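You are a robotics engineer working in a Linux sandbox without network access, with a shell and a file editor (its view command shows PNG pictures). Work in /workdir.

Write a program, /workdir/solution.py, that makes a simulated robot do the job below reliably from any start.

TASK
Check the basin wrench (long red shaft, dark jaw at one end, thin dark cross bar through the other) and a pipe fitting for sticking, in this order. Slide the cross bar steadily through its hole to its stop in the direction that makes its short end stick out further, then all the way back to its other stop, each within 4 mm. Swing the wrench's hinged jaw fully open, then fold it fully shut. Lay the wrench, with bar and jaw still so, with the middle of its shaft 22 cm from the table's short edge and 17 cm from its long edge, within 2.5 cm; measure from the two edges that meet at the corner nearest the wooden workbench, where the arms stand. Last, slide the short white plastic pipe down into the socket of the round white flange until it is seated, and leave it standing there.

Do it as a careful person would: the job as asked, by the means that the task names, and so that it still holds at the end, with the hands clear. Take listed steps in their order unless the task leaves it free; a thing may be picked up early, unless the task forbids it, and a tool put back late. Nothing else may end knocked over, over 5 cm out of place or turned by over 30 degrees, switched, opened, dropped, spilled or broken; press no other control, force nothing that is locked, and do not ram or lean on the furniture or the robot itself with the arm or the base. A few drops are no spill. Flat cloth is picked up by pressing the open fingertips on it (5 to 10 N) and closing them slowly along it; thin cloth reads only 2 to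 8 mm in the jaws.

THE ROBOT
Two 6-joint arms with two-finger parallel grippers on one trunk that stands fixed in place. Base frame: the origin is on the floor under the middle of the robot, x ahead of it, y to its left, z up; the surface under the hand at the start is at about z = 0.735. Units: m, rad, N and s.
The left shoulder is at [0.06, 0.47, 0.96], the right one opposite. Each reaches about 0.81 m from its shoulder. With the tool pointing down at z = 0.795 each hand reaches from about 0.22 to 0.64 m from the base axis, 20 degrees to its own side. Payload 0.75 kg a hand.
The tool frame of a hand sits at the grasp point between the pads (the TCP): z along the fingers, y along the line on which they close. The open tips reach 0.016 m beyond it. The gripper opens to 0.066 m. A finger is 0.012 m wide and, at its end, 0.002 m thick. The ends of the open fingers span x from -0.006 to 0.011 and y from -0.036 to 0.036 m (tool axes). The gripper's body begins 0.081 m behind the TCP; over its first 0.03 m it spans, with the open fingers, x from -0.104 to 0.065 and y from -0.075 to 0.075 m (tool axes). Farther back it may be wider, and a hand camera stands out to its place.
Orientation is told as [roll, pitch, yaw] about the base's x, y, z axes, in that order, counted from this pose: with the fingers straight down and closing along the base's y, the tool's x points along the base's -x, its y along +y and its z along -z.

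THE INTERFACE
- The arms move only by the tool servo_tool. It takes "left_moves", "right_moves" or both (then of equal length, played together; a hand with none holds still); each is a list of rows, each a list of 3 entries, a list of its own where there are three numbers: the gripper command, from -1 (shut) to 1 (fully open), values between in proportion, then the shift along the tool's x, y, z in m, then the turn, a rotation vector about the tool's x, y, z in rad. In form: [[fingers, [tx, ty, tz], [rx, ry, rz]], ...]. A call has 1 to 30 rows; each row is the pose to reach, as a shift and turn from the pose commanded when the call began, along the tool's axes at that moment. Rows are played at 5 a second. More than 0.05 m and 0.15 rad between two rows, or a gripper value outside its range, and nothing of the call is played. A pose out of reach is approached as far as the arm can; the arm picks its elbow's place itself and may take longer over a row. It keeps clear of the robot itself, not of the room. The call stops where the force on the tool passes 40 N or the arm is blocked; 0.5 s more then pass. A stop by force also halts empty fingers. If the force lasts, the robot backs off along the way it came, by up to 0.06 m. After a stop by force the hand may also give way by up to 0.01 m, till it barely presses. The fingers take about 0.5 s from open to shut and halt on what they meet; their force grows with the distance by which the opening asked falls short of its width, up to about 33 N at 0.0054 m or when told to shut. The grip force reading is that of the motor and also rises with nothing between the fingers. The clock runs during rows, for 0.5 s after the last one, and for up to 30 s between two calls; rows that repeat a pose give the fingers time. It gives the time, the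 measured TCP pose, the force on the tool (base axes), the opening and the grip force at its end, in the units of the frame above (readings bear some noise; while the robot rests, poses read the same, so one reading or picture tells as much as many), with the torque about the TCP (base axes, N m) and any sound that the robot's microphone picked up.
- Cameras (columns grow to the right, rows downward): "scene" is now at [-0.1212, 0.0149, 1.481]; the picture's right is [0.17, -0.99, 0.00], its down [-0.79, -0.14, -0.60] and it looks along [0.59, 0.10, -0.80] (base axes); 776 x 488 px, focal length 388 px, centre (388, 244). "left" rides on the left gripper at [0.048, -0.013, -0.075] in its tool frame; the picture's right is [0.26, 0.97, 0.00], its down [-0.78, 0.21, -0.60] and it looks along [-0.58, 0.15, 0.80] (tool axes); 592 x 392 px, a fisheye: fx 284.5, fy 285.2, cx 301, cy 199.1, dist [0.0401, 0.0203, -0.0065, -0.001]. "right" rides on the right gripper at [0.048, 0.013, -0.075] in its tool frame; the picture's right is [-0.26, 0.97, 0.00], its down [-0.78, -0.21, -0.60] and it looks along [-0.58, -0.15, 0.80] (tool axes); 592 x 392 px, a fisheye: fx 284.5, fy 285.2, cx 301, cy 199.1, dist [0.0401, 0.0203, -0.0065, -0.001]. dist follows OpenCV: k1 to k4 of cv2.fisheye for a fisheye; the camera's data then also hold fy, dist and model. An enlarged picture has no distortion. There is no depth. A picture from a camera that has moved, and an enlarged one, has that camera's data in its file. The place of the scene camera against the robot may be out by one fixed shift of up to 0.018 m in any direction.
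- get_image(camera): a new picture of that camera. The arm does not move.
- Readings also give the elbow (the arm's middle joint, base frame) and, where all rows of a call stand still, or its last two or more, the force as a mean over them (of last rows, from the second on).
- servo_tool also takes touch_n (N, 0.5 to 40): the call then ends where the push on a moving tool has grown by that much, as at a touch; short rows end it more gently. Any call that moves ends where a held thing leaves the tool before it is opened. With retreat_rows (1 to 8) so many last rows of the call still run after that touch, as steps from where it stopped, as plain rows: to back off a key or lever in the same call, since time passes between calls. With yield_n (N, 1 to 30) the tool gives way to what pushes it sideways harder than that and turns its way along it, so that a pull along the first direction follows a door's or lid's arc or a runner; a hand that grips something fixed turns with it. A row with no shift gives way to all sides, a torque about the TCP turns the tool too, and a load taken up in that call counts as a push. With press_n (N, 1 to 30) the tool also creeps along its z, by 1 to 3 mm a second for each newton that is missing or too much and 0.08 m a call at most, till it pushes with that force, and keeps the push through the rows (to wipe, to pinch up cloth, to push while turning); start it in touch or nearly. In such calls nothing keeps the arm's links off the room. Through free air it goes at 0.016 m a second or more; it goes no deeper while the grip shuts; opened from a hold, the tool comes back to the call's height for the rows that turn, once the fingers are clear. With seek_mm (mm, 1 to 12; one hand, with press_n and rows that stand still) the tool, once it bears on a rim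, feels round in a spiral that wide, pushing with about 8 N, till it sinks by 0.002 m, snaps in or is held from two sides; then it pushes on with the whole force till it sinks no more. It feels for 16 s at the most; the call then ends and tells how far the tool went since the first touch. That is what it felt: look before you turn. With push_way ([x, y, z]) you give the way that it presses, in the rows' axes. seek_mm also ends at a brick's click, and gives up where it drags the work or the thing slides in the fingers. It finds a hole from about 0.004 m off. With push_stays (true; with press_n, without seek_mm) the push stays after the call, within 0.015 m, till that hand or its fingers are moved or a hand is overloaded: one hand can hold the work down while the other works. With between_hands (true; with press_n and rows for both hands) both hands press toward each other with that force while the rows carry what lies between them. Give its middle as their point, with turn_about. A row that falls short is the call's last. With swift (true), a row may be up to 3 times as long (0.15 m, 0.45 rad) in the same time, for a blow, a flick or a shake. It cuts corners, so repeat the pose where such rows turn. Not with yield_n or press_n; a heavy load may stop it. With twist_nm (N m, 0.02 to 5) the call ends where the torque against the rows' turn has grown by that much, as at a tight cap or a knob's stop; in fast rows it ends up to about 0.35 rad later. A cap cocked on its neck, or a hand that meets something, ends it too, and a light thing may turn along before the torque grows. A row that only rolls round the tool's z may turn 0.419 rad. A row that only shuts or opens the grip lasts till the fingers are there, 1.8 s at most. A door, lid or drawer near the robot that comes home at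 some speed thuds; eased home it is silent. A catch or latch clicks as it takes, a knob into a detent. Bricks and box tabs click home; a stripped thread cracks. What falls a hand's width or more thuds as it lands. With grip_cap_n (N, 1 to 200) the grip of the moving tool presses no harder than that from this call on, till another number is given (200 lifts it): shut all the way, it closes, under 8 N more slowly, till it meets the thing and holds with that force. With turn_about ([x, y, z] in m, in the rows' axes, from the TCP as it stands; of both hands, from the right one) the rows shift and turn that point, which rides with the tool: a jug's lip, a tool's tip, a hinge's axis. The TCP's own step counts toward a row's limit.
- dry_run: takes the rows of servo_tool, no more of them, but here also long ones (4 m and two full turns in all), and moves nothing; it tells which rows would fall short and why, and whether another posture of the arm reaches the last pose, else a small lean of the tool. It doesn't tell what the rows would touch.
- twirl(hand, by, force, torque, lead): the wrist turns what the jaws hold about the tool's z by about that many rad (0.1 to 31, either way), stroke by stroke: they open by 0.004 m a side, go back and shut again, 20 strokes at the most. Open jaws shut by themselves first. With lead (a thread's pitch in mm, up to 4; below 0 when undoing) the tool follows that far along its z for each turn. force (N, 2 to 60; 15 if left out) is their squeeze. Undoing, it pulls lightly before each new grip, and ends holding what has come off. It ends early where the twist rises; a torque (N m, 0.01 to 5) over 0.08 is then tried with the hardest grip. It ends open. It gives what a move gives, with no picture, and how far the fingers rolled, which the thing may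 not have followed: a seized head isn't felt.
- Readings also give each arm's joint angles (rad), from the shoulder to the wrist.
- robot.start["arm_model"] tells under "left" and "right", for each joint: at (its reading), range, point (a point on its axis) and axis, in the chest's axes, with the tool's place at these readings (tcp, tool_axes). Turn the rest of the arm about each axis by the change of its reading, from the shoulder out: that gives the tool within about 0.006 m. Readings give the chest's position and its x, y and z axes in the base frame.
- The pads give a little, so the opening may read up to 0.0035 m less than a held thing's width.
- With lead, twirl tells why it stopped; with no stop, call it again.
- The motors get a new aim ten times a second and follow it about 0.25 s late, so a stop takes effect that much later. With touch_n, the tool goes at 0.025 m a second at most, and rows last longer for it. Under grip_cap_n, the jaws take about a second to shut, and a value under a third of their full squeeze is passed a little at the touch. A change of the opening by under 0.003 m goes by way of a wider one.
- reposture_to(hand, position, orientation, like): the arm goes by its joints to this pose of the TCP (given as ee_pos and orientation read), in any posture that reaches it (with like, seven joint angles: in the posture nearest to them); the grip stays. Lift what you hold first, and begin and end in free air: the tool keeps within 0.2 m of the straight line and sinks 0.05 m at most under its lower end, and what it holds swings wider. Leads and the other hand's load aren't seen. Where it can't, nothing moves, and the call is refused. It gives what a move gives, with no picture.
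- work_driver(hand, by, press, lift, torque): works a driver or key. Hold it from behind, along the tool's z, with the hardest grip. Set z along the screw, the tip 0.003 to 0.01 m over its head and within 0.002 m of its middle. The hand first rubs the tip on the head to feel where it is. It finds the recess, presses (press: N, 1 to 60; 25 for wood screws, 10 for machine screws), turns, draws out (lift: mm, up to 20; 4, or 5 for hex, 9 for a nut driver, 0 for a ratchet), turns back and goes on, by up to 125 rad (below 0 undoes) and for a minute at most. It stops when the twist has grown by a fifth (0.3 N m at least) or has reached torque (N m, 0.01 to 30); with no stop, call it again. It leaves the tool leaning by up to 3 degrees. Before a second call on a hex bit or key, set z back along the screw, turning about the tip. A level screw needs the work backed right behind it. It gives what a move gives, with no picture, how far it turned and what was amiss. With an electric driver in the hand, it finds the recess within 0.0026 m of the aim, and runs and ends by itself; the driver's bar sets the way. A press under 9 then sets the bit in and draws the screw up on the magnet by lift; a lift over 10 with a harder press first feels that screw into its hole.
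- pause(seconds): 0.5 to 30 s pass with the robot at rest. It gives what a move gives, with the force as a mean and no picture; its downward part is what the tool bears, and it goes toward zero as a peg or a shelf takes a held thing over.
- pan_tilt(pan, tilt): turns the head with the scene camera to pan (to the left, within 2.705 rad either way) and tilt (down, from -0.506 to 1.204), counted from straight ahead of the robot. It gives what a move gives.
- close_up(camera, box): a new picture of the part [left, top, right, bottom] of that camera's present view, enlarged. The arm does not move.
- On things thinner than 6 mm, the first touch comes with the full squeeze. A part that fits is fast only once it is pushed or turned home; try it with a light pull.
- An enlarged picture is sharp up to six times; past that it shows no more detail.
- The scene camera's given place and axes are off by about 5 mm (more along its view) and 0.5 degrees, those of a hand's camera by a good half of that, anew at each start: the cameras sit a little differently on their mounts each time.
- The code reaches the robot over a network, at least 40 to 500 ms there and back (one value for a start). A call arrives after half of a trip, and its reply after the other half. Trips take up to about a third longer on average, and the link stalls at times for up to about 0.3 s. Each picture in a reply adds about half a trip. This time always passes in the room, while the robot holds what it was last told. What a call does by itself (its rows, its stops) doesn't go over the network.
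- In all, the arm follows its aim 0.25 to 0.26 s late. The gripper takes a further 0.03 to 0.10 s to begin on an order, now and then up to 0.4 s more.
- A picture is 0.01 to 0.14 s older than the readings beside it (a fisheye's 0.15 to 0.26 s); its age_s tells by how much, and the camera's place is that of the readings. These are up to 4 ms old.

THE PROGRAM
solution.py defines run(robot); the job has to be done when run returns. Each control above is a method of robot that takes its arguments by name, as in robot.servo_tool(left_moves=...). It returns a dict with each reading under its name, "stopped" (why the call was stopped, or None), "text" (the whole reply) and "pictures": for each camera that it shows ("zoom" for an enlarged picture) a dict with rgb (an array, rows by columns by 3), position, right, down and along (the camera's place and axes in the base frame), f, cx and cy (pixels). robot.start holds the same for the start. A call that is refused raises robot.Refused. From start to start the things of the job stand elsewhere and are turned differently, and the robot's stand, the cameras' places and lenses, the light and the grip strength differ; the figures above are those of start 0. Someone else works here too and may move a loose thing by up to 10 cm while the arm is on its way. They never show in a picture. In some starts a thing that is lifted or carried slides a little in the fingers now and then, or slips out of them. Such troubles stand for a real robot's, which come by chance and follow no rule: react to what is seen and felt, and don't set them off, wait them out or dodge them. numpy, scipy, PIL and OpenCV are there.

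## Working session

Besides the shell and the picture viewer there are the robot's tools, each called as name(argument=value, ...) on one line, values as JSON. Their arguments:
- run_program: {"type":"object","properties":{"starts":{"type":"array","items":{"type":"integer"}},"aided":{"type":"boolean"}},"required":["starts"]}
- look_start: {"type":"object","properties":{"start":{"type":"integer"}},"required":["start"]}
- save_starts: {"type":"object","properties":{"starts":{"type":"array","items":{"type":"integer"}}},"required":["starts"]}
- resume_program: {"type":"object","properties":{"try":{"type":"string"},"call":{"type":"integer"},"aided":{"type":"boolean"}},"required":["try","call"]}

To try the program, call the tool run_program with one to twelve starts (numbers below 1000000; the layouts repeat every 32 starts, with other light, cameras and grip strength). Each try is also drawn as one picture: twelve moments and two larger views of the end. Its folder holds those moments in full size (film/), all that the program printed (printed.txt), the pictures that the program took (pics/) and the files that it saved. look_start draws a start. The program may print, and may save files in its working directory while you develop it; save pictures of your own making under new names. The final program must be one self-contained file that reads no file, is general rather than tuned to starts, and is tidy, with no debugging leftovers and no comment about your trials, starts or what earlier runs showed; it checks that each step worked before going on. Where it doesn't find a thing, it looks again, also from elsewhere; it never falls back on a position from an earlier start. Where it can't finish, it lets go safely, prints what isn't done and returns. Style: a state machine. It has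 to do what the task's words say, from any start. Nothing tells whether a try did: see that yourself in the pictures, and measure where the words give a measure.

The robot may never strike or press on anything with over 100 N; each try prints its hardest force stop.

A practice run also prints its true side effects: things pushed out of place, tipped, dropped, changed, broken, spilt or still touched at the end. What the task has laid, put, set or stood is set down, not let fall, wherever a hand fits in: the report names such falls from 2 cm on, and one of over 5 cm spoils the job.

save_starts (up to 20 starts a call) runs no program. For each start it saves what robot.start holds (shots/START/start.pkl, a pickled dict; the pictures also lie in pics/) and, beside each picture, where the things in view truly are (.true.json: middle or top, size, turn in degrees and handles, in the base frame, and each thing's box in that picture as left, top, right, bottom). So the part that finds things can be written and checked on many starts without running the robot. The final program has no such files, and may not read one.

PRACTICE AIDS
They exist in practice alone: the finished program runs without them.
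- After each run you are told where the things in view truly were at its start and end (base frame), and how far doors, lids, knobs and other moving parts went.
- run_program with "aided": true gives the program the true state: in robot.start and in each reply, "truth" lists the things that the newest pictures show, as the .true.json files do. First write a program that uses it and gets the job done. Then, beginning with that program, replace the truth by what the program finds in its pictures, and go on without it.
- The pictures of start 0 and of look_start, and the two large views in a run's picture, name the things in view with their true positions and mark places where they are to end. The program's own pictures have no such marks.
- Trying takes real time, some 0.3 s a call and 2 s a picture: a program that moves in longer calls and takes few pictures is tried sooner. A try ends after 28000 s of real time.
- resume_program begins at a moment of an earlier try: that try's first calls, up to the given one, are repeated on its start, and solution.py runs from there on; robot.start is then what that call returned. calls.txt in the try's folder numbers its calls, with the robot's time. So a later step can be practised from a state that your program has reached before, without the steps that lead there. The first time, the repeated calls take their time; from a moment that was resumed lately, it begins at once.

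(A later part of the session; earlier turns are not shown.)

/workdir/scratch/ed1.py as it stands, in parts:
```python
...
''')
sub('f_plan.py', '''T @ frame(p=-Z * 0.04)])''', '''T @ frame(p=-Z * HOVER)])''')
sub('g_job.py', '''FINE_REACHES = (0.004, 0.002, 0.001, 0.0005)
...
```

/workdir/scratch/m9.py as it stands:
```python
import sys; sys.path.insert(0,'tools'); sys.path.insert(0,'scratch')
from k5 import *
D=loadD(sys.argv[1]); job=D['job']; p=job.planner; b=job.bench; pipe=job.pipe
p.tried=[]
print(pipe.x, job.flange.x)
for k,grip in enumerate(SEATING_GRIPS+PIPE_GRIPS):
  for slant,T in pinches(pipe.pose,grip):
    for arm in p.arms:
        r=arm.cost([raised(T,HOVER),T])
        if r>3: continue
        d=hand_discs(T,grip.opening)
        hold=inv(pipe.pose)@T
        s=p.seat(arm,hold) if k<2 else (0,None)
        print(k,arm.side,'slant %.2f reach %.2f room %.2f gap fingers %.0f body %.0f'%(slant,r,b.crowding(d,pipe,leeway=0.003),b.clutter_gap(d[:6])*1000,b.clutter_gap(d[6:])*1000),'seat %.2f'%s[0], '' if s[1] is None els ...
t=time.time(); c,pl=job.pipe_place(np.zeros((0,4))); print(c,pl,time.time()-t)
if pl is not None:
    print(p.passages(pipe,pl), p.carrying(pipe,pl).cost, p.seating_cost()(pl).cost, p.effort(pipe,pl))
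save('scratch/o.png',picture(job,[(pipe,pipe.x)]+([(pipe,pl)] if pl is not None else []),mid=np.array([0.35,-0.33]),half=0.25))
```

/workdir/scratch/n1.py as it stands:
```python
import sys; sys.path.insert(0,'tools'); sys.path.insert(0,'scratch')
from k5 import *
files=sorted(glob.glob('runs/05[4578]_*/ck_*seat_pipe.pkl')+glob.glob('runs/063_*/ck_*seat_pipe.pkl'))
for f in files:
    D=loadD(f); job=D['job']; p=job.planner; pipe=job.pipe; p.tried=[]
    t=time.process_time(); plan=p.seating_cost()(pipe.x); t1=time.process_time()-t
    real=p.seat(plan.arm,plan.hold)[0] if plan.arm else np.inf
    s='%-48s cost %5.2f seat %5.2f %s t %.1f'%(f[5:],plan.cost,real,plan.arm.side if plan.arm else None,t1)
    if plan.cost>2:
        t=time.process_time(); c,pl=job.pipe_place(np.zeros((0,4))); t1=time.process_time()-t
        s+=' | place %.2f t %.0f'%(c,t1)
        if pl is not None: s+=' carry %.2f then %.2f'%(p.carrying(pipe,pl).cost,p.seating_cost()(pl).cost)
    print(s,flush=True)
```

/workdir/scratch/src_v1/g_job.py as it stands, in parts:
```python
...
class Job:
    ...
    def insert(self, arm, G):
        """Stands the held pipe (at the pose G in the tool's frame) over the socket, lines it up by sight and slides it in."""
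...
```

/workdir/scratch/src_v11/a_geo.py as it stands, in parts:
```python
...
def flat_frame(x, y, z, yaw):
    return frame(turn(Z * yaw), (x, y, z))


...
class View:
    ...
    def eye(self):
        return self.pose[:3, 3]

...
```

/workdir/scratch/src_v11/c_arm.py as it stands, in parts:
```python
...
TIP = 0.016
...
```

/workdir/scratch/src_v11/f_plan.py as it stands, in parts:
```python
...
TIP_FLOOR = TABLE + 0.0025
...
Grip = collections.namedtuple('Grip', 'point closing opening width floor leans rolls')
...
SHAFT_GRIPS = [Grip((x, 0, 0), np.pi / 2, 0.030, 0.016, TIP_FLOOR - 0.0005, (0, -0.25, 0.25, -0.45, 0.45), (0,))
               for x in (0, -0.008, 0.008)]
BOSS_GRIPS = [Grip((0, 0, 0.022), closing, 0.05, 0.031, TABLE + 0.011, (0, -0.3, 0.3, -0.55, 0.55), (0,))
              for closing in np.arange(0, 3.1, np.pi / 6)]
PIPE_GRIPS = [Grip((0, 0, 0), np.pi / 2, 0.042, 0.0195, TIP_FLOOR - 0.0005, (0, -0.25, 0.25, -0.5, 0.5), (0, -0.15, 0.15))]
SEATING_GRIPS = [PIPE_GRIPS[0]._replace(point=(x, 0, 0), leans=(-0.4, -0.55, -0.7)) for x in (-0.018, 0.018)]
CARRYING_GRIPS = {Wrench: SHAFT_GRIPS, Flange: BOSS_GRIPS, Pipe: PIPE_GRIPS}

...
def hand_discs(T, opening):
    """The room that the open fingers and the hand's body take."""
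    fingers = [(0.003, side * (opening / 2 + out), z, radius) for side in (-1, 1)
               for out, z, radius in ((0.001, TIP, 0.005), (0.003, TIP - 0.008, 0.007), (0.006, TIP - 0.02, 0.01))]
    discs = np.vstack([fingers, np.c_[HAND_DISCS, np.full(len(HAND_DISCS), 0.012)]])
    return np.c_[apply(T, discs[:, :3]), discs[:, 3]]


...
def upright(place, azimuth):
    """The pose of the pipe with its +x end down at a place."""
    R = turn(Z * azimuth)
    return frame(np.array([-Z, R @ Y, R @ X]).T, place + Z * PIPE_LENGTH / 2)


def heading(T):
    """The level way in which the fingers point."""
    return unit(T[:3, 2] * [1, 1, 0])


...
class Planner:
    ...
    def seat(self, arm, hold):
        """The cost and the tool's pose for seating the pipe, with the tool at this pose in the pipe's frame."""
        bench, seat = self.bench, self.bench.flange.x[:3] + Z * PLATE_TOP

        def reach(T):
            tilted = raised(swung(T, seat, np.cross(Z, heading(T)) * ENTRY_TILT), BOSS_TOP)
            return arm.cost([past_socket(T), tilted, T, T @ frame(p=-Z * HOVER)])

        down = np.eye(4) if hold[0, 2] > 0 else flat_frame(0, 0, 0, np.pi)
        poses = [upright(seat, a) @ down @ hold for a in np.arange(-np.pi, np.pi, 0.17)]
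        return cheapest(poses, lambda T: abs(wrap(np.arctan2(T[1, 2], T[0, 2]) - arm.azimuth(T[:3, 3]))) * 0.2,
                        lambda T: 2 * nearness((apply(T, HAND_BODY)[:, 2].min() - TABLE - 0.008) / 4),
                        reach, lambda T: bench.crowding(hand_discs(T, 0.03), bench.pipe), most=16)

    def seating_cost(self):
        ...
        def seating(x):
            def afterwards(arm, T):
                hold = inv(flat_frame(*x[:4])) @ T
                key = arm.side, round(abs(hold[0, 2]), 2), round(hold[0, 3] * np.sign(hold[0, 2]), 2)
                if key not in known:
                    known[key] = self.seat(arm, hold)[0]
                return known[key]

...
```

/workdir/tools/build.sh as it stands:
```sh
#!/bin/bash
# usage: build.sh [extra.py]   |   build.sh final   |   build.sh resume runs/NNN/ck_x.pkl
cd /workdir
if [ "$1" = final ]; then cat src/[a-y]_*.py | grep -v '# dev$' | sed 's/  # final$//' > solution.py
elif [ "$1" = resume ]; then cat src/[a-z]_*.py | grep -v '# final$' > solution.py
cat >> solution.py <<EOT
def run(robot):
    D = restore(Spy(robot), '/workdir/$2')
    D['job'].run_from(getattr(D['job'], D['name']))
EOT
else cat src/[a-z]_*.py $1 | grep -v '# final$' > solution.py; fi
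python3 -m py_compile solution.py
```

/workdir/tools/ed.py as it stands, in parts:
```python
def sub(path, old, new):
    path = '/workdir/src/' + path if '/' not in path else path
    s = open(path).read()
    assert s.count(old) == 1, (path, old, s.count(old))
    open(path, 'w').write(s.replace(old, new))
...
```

```bash
cd /workdir && python3 - <<'EOF'
import sys; sys.path.insert(0,'tools')
from ed import *
sub('f_plan.py', "key = arm.side, round(abs(hold[0, 2]), 2), round(hold[0, 3] * np.sign(hold[0, 2]), 2)",
 "key = arm.side, *np.round((end_down(hold)[:3, 2:]).ravel(), 3)")
sub('f_plan.py', """        down = np.eye(4) if hold[0, 2] > 0 else flat_frame(0, 0, 0, np.pi)
        poses = [upright(seat, a) @ down @ hold for a in np.arange(-np.pi, np.pi, 0.17)]""",
"""        poses = [upright(seat, a) @ end_down(hold) for a in np.arange(-np.pi, np.pi, 0.17)]""")
sub('f_plan.py', """def heading(T):""", """def end_down(hold):
    \"\"\"A hold on the pipe, in that frame of the pipe whose +x end the fingers point to; that end goes into the socket.\"\"\"
    return hold if hold[0, 2] > 0 else flat_frame(0, 0, 0, np.pi) @ hold


def heading(T):""")
sub('f_plan.py', "bench.pipe), most=16)", "bench.pipe), most=24)")
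EOF
python3 scratch/m9.py runs/063_start357/ck_127_seat_pipe.pkl
```

```text
[ 0.24129773 -0.40738503  0.74565    -0.02372206] [ 0.38264882 -0.29792688  0.735       0.        ]
1 right slant 0.33 reach 1.92 room 4.68 gap fingers -4 body -9 seat 0.31 seatgap 49
1 right slant 0.71 reach 0.74 room 2.35 gap fingers -2 body -4 seat 0.30 seatgap 51
1 right slant 0.79 reach 0.08 room 8.65 gap fingers -2 body -16 seat 0.32 seatgap 51
2 right slant 0.30 reach 0.03 room 18.46 gap fingers -6 body -27 seat 0.00 
2 right slant 0.68 reach 0.00 room 11.62 gap fingers -4 body -20 seat 0.00 
2 right slant 0.68 reach 0.00 room 26.27 gap fingers -8 body -34 seat 0.00 
13.223424838085938 [ 0.26129773 -0.28738503  0.74565    -0.02372206] 39.17810916900635
[(0.0, 0.018), (0.6, 0.046), (1.0, 0)] 12.294657812814147 0.6854565240598617 0.2433105012119288
```

View /workdir/scratch/o.png

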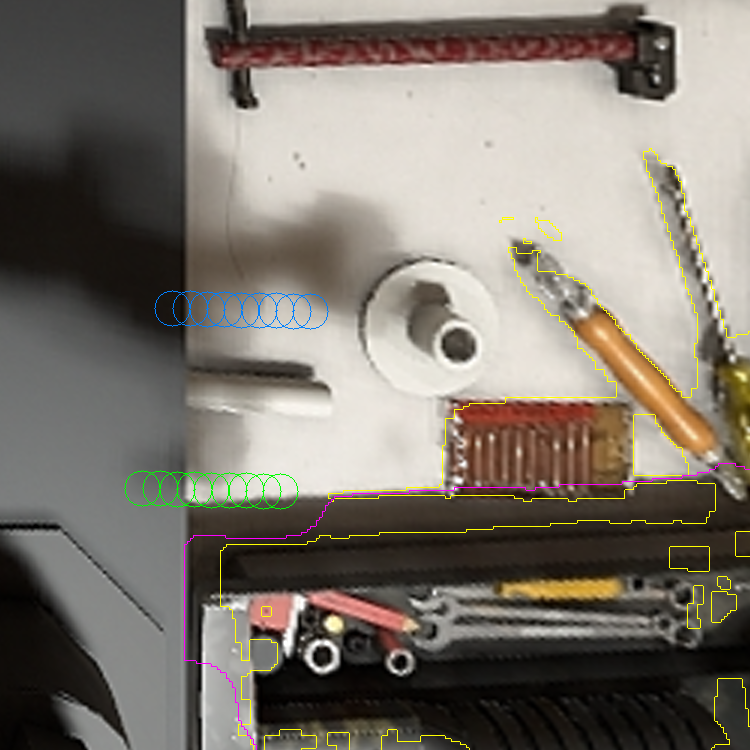

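```bash
cd /workdir && python3 - <<'EOF'
import sys; sys.path.insert(0,'tools')
from ed import *
sub('f_plan.py', "(0.003, TIP - 0.008, 0.007), (0.006, TIP - 0.02, 0.01))]",
 "(0.003, TIP - 0.008, 0.007), (0.006, TIP - 0.02, 0.01), (0.014, -0.04, 0.018))]")
sub('f_plan.py', """PIPE_GRIPS = [Grip((0, 0, 0), np.pi / 2, 0.042, 0.0195, TIP_FLOOR - 0.0005, (0, -0.25, 0.25, -0.5, 0.5), (0, -0.15, 0.15))]
SEATING_GRIPS = [PIPE_GRIPS[0]._replace(point=(x, 0, 0), leans=(-0.4, -0.55, -0.7)) for x in (-0.018, 0.018)]
CARRYING_GRIPS = {Wrench: SHAFT_GRIPS, Flange: BOSS_GRIPS, Pipe: PIPE_GRIPS}""",
"""PIPE_GRIP = Grip((0, 0, 0), np.pi / 2, 0.042, 0.0195, TIP_FLOOR - 0.0005, (0, -0.25, 0.25, -0.5, 0.5), (0, -0.15, 0.15))
CRAMPED_PIPE_GRIPS = [PIPE_GRIP._replace(point=(x, 0, 0), opening=0.032, leans=(0, -0.3, 0.3), rolls=(-0.3, 0.3)) for x in (0, -0.03, 0.03)]
SEATING_GRIPS = [PIPE_GRIP._replace(point=(x, 0, 0), leans=(-0.4, -0.55, -0.7)) for x in (-0.018, 0.018)]
CARRYING_GRIPS = {Wrench: SHAFT_GRIPS, Flange: BOSS_GRIPS, Pipe: [PIPE_GRIP] + CRAMPED_PIPE_GRIPS}""")
EOF
sed -i 's/SEATING_GRIPS+PIPE_GRIPS/SEATING_GRIPS+CARRYING_GRIPS[Pipe]/; s/d\[:6\]/d[:8]/; s/d\[6:\]/d[8:]/' scratch/m9.py
(python3 scratch/m9.py runs/063_start357/ck_127_seat_pipe.pkl &
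python3 scratch/n1.py > scratch/n1_v12.txt; wait); diff scratch/n1_v11.txt scratch/n1_v12.txt | grep '^>' | sed 's/ t [0-9.]*//g' > scratch/a.txt; paste <(sed 's/ t [0-9.]*//g' scratch/n1_v11.txt | cut -c1-130) <(sed 's/ t [0-9.]*//g' scratch/n1_v12.txt | cut -c49-130) | sed 's/  */ /g'; cat scratch/k9.py
```

```text
[ 0.24129773 -0.40738503  0.74565    -0.02372206] [ 0.38264882 -0.29792688  0.735       0.        ]
1 right slant 0.33 reach 1.92 room 9.48 gap fingers -17 body -9 seat 0.31 seatgap 49
1 right slant 0.71 reach 0.74 room 4.66 gap fingers -9 body -4 seat 0.30 seatgap 51
1 right slant 0.79 reach 0.08 room 8.65 gap fingers -13 body -16 seat 0.32 seatgap 51
2 right slant 0.30 reach 0.03 room 18.46 gap fingers -17 body -27 seat 0.00 
2 right slant 0.68 reach 0.00 room 11.62 gap fingers -9 body -20 seat 0.00 
2 right slant 0.68 reach 0.00 room 26.27 gap fingers -20 body -34 seat 0.00 
3 right slant 0.93 reach 0.97 room 1.23 gap fingers -0 body 6 seat 0.00 
3 right slant 0.93 reach 0.97 room 11.85 gap fingers -20 body -20 seat 0.00 
5 right slant 0.93 reach 0.00 room 1.45 gap fingers -1 body 4 seat 0.00 
5 right slant 0.93 reach 0.00 room 11.85 gap fingers -20 body -20 seat 0.00 
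3.3972825587782536 [ 0.26129773 -0.28738503  0.74565    -0.02372206] 58.044883012771606
[(0.0, 0.018), (0.6, 0.046), (1.0, 0)] 2.468515533506463 0.6854565240598617 0.2433105012119288
054_start200/ck_131_seat_pipe.pkl cost 0.57 seat 0.15 right	 cost 0.57 seat 0.15 right
054_start207/ck_144_seat_pipe.pkl cost 0.50 seat 0.14 right	 cost 0.50 seat 0.14 right
054_start212/ck_144_seat_pipe.pkl cost 0.51 seat 0.14 right	 cost 0.51 seat 0.14 right
054_start213/ck_173_seat_pipe.pkl cost 0.52 seat 0.19 right	 cost 0.52 seat 0.19 right
054_start214/ck_148_seat_pipe.pkl cost 2.95 seat 1.07 right | place 2.28 carry 1.63 then 0.50	 cost 4.95 seat 1.07 right | place 2.74 carry 1.90 then 0.46
054_start215/ck_143_seat_pipe.pkl cost 1.66 seat 0.44 right	 cost 1.66 seat 0.44 right
054_start216/ck_140_seat_pipe.pkl cost 1.42 seat 0.12 right	 cost 1.42 seat 0.12 right
054_start217/ck_126_seat_pipe.pkl cost 0.97 seat 0.43 right	 cost 0.97 seat 0.43 right
054_start218/ck_166_seat_pipe.pkl cost 0.62 seat 0.29 right	 cost 0.62 seat 0.29 right
054_start219/ck_131_seat_pipe.pkl cost 1.82 seat 0.14 right	 cost 1.82 seat 0.14 right
054_start220/ck_158_seat_pipe.pkl cost 1.56 seat 0.13 left	 cost 1.56 seat 0.13 left
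054_start221/ck_161_seat_pipe.pkl cost 0.50 seat 0.17 right	 cost 0.50 seat 0.17 right
054_start221/ck_183_seat_pipe.pkl cost 0.50 seat 0.17 right	 cost 0.50 seat 0.17 right
055_start222/ck_180_seat_pipe.pkl cost 0.86 seat 0.49 right	 cost 0.86 seat 0.49 right
055_start223/ck_160_seat_pipe.pkl cost 1.30 seat 0.27 left	 cost 1.30 seat 0.27 left
055_start224/ck_152_seat_pipe.pkl cost 0.44 seat 0.11 left	 cost 0.44 seat 0.11 left
055_start225/ck_144_seat_pipe.pkl cost 0.54 seat 0.13 left	 cost 0.54 seat 0.13 left
055_start226/ck_144_seat_pipe.pkl cost 0.76 seat 0.33 right	 cost 0.76 seat 0.33 right
055_start227/ck_180_seat_pipe.pkl cost 0.66 seat 0.15 right	 cost 0.66 seat 0.15 right
055_start228/ck_128_seat_pipe.pkl cost 1.16 seat 0.15 left	 cost 1.16 seat 0.15 left
055_start229/ck_148_seat_pipe.pkl cost 0.75 seat 0.33 right	 cost 0.74 seat 0.31 right
055_start230/ck_126_seat_pipe.pkl cost 1.77 seat 0.25 right	 cost 1.77 seat 0.25 right
055_start231/ck_147_seat_pipe.pkl cost 0.63 seat 0.30 right	 cost 0.63 seat 0.30 right
055_start232/ck_144_seat_pipe.pkl cost 0.57 seat 0.14 right	 cost 0.57 seat 0.14 right
055_start252/ck_135_seat_pipe.pkl cost 1.58 seat 0.13 left	 cost 1.58 seat 0.13 left
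057_start241/ck_282_seat_pipe.pkl cost 0.84 seat 0.13 right	 cost 0.84 seat 0.13 right
058_start256/ck_162_seat_pipe.pkl cost 0.48 seat 0.12 left	 cost 0.48 seat 0.12 left
058_start257/ck_172_seat_pipe.pkl cost 0.48 seat 0.11 left	 cost 0.48 seat 0.11 left
058_start258/ck_193_seat_pipe.pkl cost 0.85 seat 0.41 right	 cost 0.85 seat 0.41 right
058_start259/ck_165_seat_pipe.pkl cost 1.15 seat 0.55 right	 cost 1.15 seat 0.55 right
058_start261/ck_111_seat_pipe.pkl cost 2.74 seat 2.19 right | place 1.45 carry 0.53 then 0.78	 cost 1.56 seat 0.30 right
058_start261/ck_129_seat_pipe.pkl cost 0.78 seat 0.30 right	 cost 0.66 seat 0.30 right
058_start273/ck_177_seat_pipe.pkl cost 0.93 seat 0.13 left	 cost 0.93 seat 0.13 left
058_start276/ck_155_seat_pipe.pkl cost 0.50 seat 0.13 right	 cost 0.50 seat 0.13 right
058_start276/ck_164_seat_pipe.pkl cost 0.50 seat 0.13 right	 cost 0.50 seat 0.13 right
058_start276/ck_175_seat_pipe.pkl cost 0.65 seat 0.32 left	 cost 0.65 seat 0.32 left
058_start276/ck_194_seat_pipe.pkl cost 0.68 seat 0.32 left	 cost 0.68 seat 0.32 left
058_start276/ck_205_seat_pipe.pkl cost 0.65 seat 0.32 left	 cost 0.65 seat 0.32 left
058_start276/ck_220_seat_pipe.pkl cost 0.65 seat 0.32 left	 cost 0.65 seat 0.32 left
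058_start276/ck_235_seat_pipe.pkl cost 0.68 seat 0.32 left	 cost 0.68 seat 0.32 left
058_start276/ck_245_seat_pipe.pkl cost 0.68 seat 0.32 left	 cost 0.68 seat 0.32 left
058_start277/ck_170_seat_pipe.pkl cost 0.54 seat 0.10 left	 cost 0.54 seat 0.10 left
058_start278/ck_147_seat_pipe.pkl cost 4.13 seat 1.02 right | place 4.83 carry 3.47 then 1.06	 cost 6.29 seat 1.02 right | place 4.18 carry 3.06 then 0.81
058_start280/ck_170_seat_pipe.pkl cost 1.75 seat 0.52 right	 cost 1.75 seat 0.52 right
058_start283/ck_143_seat_pipe.pkl cost 1.81 seat 0.15 right	 cost 1.81 seat 0.15 right
058_start287/ck_127_seat_pipe.pkl cost 1.25 seat 0.25 left	 cost 1.25 seat 0.25 left
063_start357/ck_113_seat_pipe.pkl cost 2.90 seat 20.33 right | place 1.51 carry 0.53 then 0.88	 cost 1.57 seat 0.30 right
063_start357/ck_127_seat_pipe.pkl cost 4.93 seat 14.07 right | place 13.40 carry 12.29 then 0.87	 cost 6.44 seat 0.30 right | place 3.40 carry 2.47 then 0.69
063_start357/ck_170_seat_pipe.pkl cost 4.06 seat 0.88 right | place 13.24 carry 12.30 then 0.78	 cost 6.45 seat 0.30 right | place 3.39 carry 2.47 then 0.68
063_start389/ck_111_seat_pipe.pkl cost 5.25 seat 0.35 right | place 1.58 carry 0.53 then 0.97	 cost 1.58 seat 0.32 right
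063_start389/ck_130_seat_pipe.pkl cost 0.96 seat 0.41 right	 cost 0.70 seat 0.31 right
import sys; sys.path.insert(0,'tools'); sys.path.insert(0,'scratch')
from k8 import *
dev.log=lambda *a: None
def simulate(run):
    S=surveys(run); ps,ck=S[0]; job=loadD(ck)['job']; b=job.bench; p=job.planner; w=job.wrench; p.tried=[]; p.blocked=[]
    tiles=[scene(b,q) for q in ps]; b.map_clutter(tiles); b.whole=tiles[0]; txt=[]; xs=[(w,w.x.copy())]
    def hand_gap(plan,poses): return min(b.clutter_gap(hand_discs(P,plan.grip.opening)) for P in poses)*1000
    def carry(thing,target):
        plan=p.carrying(thing,target); T=thing.pose@plan.hold
        c,lift=p.passage(thing,target,p.passages(thing,target),plan.arm,T)
        txt.append('<%s %.2f%s pass %.2f lift %d d %d,%d,%d>'%(thing.name[0],plan.cost,plan.arm.side[0],c,lift*1000,*((target-thing.x)[:2]*1000),np.degrees(target[3]-thing.x[3])))
        thing.x=np.r_[target[:4],thing.x[4:]]; xs.append((thing,thing.x.copy()))
    job.carry=carry
    for name,f in (('out',lambda x:p.sliding(x,0.041)),('back',lambda x:p.sliding(x,-0.011)),('jaw',lambda x:p.swinging(x,JAW_TRAVEL+JAW_OVERSHOOT))):
        c0=f(w.x).cost; plan=job.plan_with_room(f); txt.append('%s %.2f'%(name,c0)+('' if c0==plan.cost else '->%.2f'%plan.cost))
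        if name=='out': w.x[4]=0.03
        if name=='back': w.x[4]=0
    job.finish=lambda s:None
    B=p.berth
    def berth(h):
        c,x=B(h); txt.append('berth %.2f (%d,%d) y%d gap %d'%(c,*((x[:2]-b.goal[:2])*1000).round(),np.degrees(x[3]),b.clutter_gap(w.discs(x,top=False))*1000)); return c,x
    p.berth=berth
    job.lay_wrench()
    plan=p.seating_cost()(job.pipe.x); txt.append('pipe %.2f'%plan.cost)
    print(run[9:],' '.join(txt),flush=True)
    return picture(job,xs,mid=b.goal[:2]+[0.03,0.03],half=0.22)
if __name__=='__main__':
    ims=[simulate(glob.glob(f'runs/{a}')[0]) for a in sys.argv[2:]]
    save(sys.argv[1],grid(ims,4,480))
```

```bash
cd /workdir && R=$(ls -d runs/05[458]_* | sed 's#runs/##' | tr '\n' ' '); (SRC=/workdir/scratch/src_v11 timeout 570 python3 scratch/k9.py scratch/a.png $R > scratch/a.txt 2>&1 & timeout 570 python3 scratch/k9.py scratch/b.png $R > scratch/b.txt 2>&1; wait); wc -l scratch/a.txt scratch/b.txt; diff scratch/a.txt scratch/b.txt
```

```text
   36 scratch/a.txt
   36 scratch/b.txt
   72 total
5c5
< start214 out 0.11 back 0.20 jaw 0.00 berth 2.48 (4,0) y114 gap 20 <f 0.22r pass 0.00 lift 18 d -24,-8,0> <b 0.16l pass 0.60 lift 46 d 76,-81,68> pipe 3.59
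---
> start214 out 0.11 back 0.20 jaw 0.00 berth 2.48 (4,0) y114 gap 20 <f 0.22r pass 0.00 lift 18 d -24,-8,0> <b 0.16l pass 0.60 lift 46 d 76,-81,68> pipe 5.57
20c20
< start229 out 0.43 back 0.82 jaw 1.09 berth 0.71 (4,0) y7 gap 13 <b 0.00r pass 0.21 lift 18 d -47,-104,5> pipe 2.86
---
> start229 out 0.43 back 0.82 jaw 1.09 berth 0.71 (4,0) y7 gap 13 <b 0.00r pass 0.21 lift 18 d -47,-104,5> pipe 1.57
29,30c29,30
< start261 out 0.42 back 0.77 jaw 1.14 berth 0.62 (4,0) y7 gap 14 <b 0.00r pass 0.14 lift 18 d -43,-105,5> pipe 2.74
< start273 out 0.00 back 0.09 jaw 0.09 berth 2.03 (-4,4) y51 gap 12 <f 0.48l pass 0.00 lift 18 d 20,-20,0> <b 0.39l pass 0.00 lift 18 d 52,-15,5> pipe 0.85
---
> start261 out 0.42 back 0.77 jaw 1.14 berth 0.62 (4,0) y7 gap 14 <b 0.00r pass 0.14 lift 18 d -43,-105,5> pipe 1.56
> start273 out 0.00 back 0.09 jaw 0.09 berth 2.03 (-4,4) y51 gap 12 <f 0.48l pass 0.00 lift 18 d 20,-20,0> <b 0.39l pass 0.00 lift 18 d 52,-15,5> pipe 0.86
33c33
< start278 out 0.10 back 0.20 jaw 0.00 berth 2.49 (4,0) y115 gap 20 <f 0.21r pass 0.00 lift 18 d -24,-8,0> <b 0.15l pass 0.60 lift 46 d 75,-80,68> pipe 3.47
---
> start278 out 0.10 back 0.20 jaw 0.00 berth 2.49 (4,0) y115 gap 20 <f 0.21r pass 0.00 lift 18 d -24,-8,0> <b 0.15l pass 0.60 lift 46 d 75,-80,68> pipe 5.64
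```

```bash
cd /workdir && python3 scratch/m9.py runs/058_start278/ck_147_seat_pipe.pkl | grep -v 'room [0-9][0-9]' ; tools/build.sh resume runs/063_start357/ck_127_seat_pipe.pkl
```

```text
[ 0.51844335 -0.06524295  0.74565     0.88239595] [ 0.37195258 -0.00944142  0.735       0.        ]
0 right slant 0.24 reach 0.02 room 8.42 gap fingers -14 body 3 seat 1.18 seatgap 39
0 right slant 0.61 reach 0.00 room 4.65 gap fingers -6 body 11 seat 1.02 seatgap 37
0 right slant 0.71 reach 0.58 room 6.36 gap fingers -9 body -2 seat 0.11 seatgap 35
1 right slant 0.24 reach 0.39 room 7.40 gap fingers -14 body 3 seat 10.28 seatgap 71
1 right slant 0.61 reach 0.25 room 3.26 gap fingers -6 body 11 seat 9.82 seatgap 71
1 right slant 0.61 reach 0.53 room 9.23 gap fingers -17 body -4 seat 9.77 seatgap 68
1 right slant 0.33 reach 0.13 room 9.48 gap fingers -17 body -9 seat 4.47 seatgap 23
1 right slant 0.71 reach 0.22 room 4.66 gap fingers -9 body -2 seat 3.78 seatgap 21
2 right slant 0.15 reach 0.70 room 7.26 gap fingers -12 body 15 seat 0.00 
2 right slant 0.53 reach 0.50 room 3.76 gap fingers -5 body 22 seat 0.00 
2 right slant 0.53 reach 0.95 room 8.11 gap fingers -15 body 7 seat 0.00 
2 right slant 0.30 reach 0.05 room 9.74 gap fingers -16 body -5 seat 0.00 
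2 right slant 0.68 reach 0.13 room 5.65 gap fingers -8 body 2 seat 0.00 
2 right slant 0.15 reach 0.72 room 7.95 gap fingers -13 body 3 seat 0.00 
2 right slant 0.53 reach 0.64 room 8.58 gap fingers -15 body -4 seat 0.00 
3 right slant 0.93 reach 0.22 room 1.01 gap fingers 2 body 22 seat 0.00 
4 right slant 0.93 reach 0.01 room 3.51 gap fingers 2 body 22 seat 0.00 
5 right slant 0.93 reach 1.24 room 0.47 gap fingers 3 body 22 seat 0.00 
4.183096722158848 [ 0.51844335 -0.00524295  0.74565     1.88239595] 25.02264428138733
[(0.0, 0.018), (0.6, 0.046), (1.0, 0)] 3.0568737526335035 0.8062229695253446 0.32
```

resume_program(try="063_start357", call=127, aided=true)

```text
start 357: the program ran to its end; ended at 441 s after 64 calls; force stops 0; side effects: none; picture: runs/064_start357/film.png
truly, at the start (base frame, m): wrench cross bar middle [0.248, -0.08, 0.744], slid to 0.008 (shut 0.0, open 0.03); wrench jaw middle [0.521, -0.117, 0.746], turned to 0.2 degrees (shut 0.0, open 60.0); basin wrench middle [0.376, -0.108, 0.745], turned 1.0 degrees; folding table top [0.45, -0.6, 0.735], turned -90.0 degrees; white pipe stub middle [0.252, -0.333, 0.746], turned -4.0 degrees; socket flange middle [0.38, -0.293, 0.751], turned -90.0 degrees; large roller wheel middle [0.453, -0.256, 0.747], turned to 0.7 degrees (shut 0.0, open 360.0); midget wrench pouch middle [0.455, -0.375, 0.738], turned -1.0 degrees; spline roller middle [0.512, -0.322, 0.747], turned -48.0 degrees; bagged supply tube middle [0.445, -0.041, 0.745], turned -2.0 degrees; amber screwdriver middle [0.399, -0.453, 0.751], turned -179.0 degrees; rubber eraser block middle [0.265, -0.466, 0.747], turned -10.0 degrees; carpenter pencil middle [0.329, -0.475, 0.741], turned -18.0 degrees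; brass slug middle [0.314, -0.485, 0.741], turned 0.0 degrees; square key middle [0.286, -0.484, 0.742], turned -101.0 degrees; dark nut middle [0.298, -0.483, 0.741], turned 0.0 degrees
truly, at the end (base frame, m): wrench cross bar middle [0.201, -0.187, 0.744], slid to 0.0 (shut 0.0, open 0.03); wrench jaw middle [0.477, -0.206, 0.746], turned to 0.0 degrees (shut 0.0, open 60.0); basin wrench middle [0.332, -0.211, 0.745], turned 7.0 degrees; folding table top [0.45, -0.6, 0.735], turned -90.0 degrees; white pipe stub middle [0.382, -0.283, 0.796], turned -6.0 degrees; socket flange middle [0.382, -0.283, 0.751], turned -92.0 degrees; left tool box latch middle [0.207, -0.784, 0.924], turned to 84.0 degrees (shut 0.0, open 100.0); steel coupler middle [0.302, -0.502, 0.744], turned 0.0 degrees; rubber stopper middle [0.263, -0.499, 0.746], turned 0.0 degrees; large socket middle [0.349, -0.501, 0.748], turned 0.0 degrees; wooden dowel middle [0.292, -0.591, 0.741], turned -2.0 degrees; pocket screwdriver middle [0.333, -0.607, 0.744], turned -4.0 degrees; rubber washer middle [0.33, -0.5, 0.74], turned 0.0 degrees; brass slug middle [0.314, -0.485, 0.741], turned 0.0 degrees; rubber eraser block middle [0.265, -0.466, 0.747], turned -10.0 degrees; dark nut middle [0.298, -0.483, 0.741], turned 0.0 degrees
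truly, parts that move: wrench cross bar slides from 0 (shut) to 30 (open) mm: 8 at the start, -0 to 30 on the way, 0 at the end; wrench jaw turns from 0 (shut) to 60 (open) degrees: 0.2 at the start, -0 to 60 on the way, 0 at the end; large roller wheel turns from 0 (shut) to 360 (open) degrees: 0.7 at the start, 0.7 to 0.7 on the way, 0.7 at the end; small roller wheel turns from 0 (shut) to 360 (open) degrees: 0.4 at the start, 0.4 to 0.4 on the way, 0.4 at the end; left tool box latch turns from 0 (shut) to 100 (open) degrees: 84 at the start, 84 to 84 on the way, 84 at the end
The job is done.
```

```bash
cd /workdir && grep -v '^ *\(stands\|find\)' runs/064_start357/out.txt | cut -c1-200 | head -60; tools/build.sh
```

```text
== seat_pipe W 332,-211,745 y7 t0 | 0.0 | 0.0 | P 237,-401,746 y-1 t19 | F 380,-293,751 y-90 t0
plan white pipe 0 2.47 right [ 24.  23. 132. -10.  48.  36.]
   track white pipe [(0.18, 0.81, [-2.0, -1.0, 0.0, 30.0])]
   down [-1.4 -0.3 -0.7 -4.5  6.  -0.7]
   down [-0.5  0.   0.2 -0.7  1.   2.7]
   down [ 1.8  0.9  0.1  4.3 -2.2 -0.3]
   held 0.02 [ 2.7  1.2  0.1  4.1 -4.2  1.7] W 332,-211,745 y7 t0 | 0.0 | 0.0 | P 238,-401,746 y0 t15 | F 380,-293,751 y-90 t0
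   lifted 0.018 [ 1.4  0.6 -0.5  1.3 -4.5 -0.4] W 332,-211,745 y7 t0 | 0.0 | 0.0 | P 237,-402,763 y0 t15 | F 380,-293,751 y-90 t0
   carried [ 0.3  0.9 -0.1 -3.8  0.7  3.1] 0.02 W 332,-211,745 y7 t0 | 0.0 | 0.0 | P 258,-281,763 y-1 t17 | F 380,-293,751 y-90 t0
   set [-0.6 -1.6 -1.3 -1.7  3.4  1.6] W 332,-211,745 y7 t0 | 0.0 | 0.0 | P 257,-283,745 y-1 t17 | F 380,-293,751 y-90 t0
   track white pipe [(0.46, 0.87, [-2.0, 0.0, 0.0, 4.0])]
== seat_pipe W 332,-211,745 y7 t0 | 0.0 | 0.0 | P 257,-281,746 y-1 t27 | F 380,-293,751 y-90 t0
plan white pipe 0 0.69 right [  30.   32.  117.   18.   60. -162.]
   track white pipe [(0.26, 0.89, [-1.0, -0.0, 0.0, -0.0])]
   down [ 0.   0.3  0.2  3.1 -2.7  4.4]
   down [ 0.6  0.8 -0.2  3.8 -0.3  6.6]
   down [-1.   1.  -0.2 -0.7  2.1  7.9]
   held 0.0204 [ 0.1  2.1 -0.9  4.3 -6.   4.9] W 332,-211,745 y7 t0 | 0.0 | 0.0 | P 257,-279,746 y-1 t24 | F 380,-293,751 y-90 t0
== find_socket W 332,-211,745 y7 t0 | 0.0 | 0.0 | P 390,-308,842 y-18 t90 | F 380,-293,751 y-90 t0
   pipe [-1.6 -0.   0.7  4.8 -3.4] 0.95
   socket [ 1.  -1.6 -2.1] [0.99, 0.85]
   off [  9.  -18.2  23. ]  P 389,-311,842 y-12 t90 | F 380,-293,751 y-90 t0
== enter_socket W 332,-211,745 y7 t0 | 0.0 | 0.0 | P 389,-311,842 y-12 t90 | F 380,-293,751 y-90 t0
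   weave [2.8 1.6 0.8]  P 389,-302,819 y-59 t73 | F 381,-292,751 y-90 t0
   weave [ 3.2 -1.7 -1.5]  P 389,-305,817 y-58 t71 | F 381,-291,751 y-90 t0
   weave [ 4.6 -2.3 -2.5]  P 390,-305,817 y-56 t70 | F 381,-291,751 y-90 t0
   weave [ 3.3 -2.9 -5.9]  P 389,-306,813 y-56 t69 | F 378,-289,751 y-91 t0
== push_home W 332,-211,745 y7 t0 | 0.0 | 0.0 | P 389,-306,813 y-56 t69 | F 378,-289,751 y-91 t0
   in [ 2.5  0.1  5.8 -5.4 -4.7  4.4] W 332,-211,745 y7 t0 | 0.0 | 0.0 | P 384,-294,812 y-54 t82 | F 379,-287,751 y-90 t0
   in [  5.4   3.7   8.2 -13.1 -20.5  13.1] W 332,-211,745 y7 t0 | 0.0 | 0.0 | P 387,-290,809 y-45 t85 | F 383,-286,751 y-93 t0
== find_socket W 332,-211,745 y7 t0 | 0.0 | 0.0 | P 387,-290,847 y-44 t85 | F 384,-285,751 y-93 t0
   pipe [  -6.8    0.1    1.5 -141.7   21.5] 0.96
   socket [-0.2 11.2  0.2] [0.99, 0.8]
   off [  8.5 -21.5  26.4]  P 395,-312,845 y-44 t84 | F 384,-285,751 y-93 t0
== enter_socket W 332,-211,745 y7 t0 | 0.0 | 0.0 | P 395,-312,845 y-44 t84 | F 384,-285,751 y-93 t0
   weave [-1.1  0.3 -3.4]  P 389,-295,815 y-49 t77 | F 380,-284,751 y-93 t0
== push_home W 332,-211,745 y7 t0 | 0.0 | 0.0 | P 389,-295,815 y-49 t77 | F 380,-284,751 y-93 t0
   in [ 0.2  0.3 -0.7 -3.3  1.7 -1.6] W 332,-211,745 y7 t0 | 0.0 | 0.0 | P 381,-283,805 y-13 t89 | F 379,-283,751 y-93 t0
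   in [ 1.7  0.5  1.9 -9.6 -8.6  6.6] W 332,-211,745 y7 t0 | 0.0 | 0.0 | P 383,-283,796 y-4 t90 | F 382,-283,751 y-92 t0
   socket [-1.3  2.   2.4] [1.0, 0.97]
== check_all W 332,-211,745 y7 t0 | 0.0 | 0.0 | P 382,-283,796 y-6 t90 | F 382,-283,751 y-92 t0
   track basin wrench [(0.36, 0.73, [1.0, 0.0, 0.0, 1.0])]
   parts [0.61, 0.53, 0.92] [ 0.2  0.1  0.   1.1  0.5 13.6] slide 5.3 jaw -0.4 -0.3 0.94
off goal [8.2 2.1]
The job is done.
```

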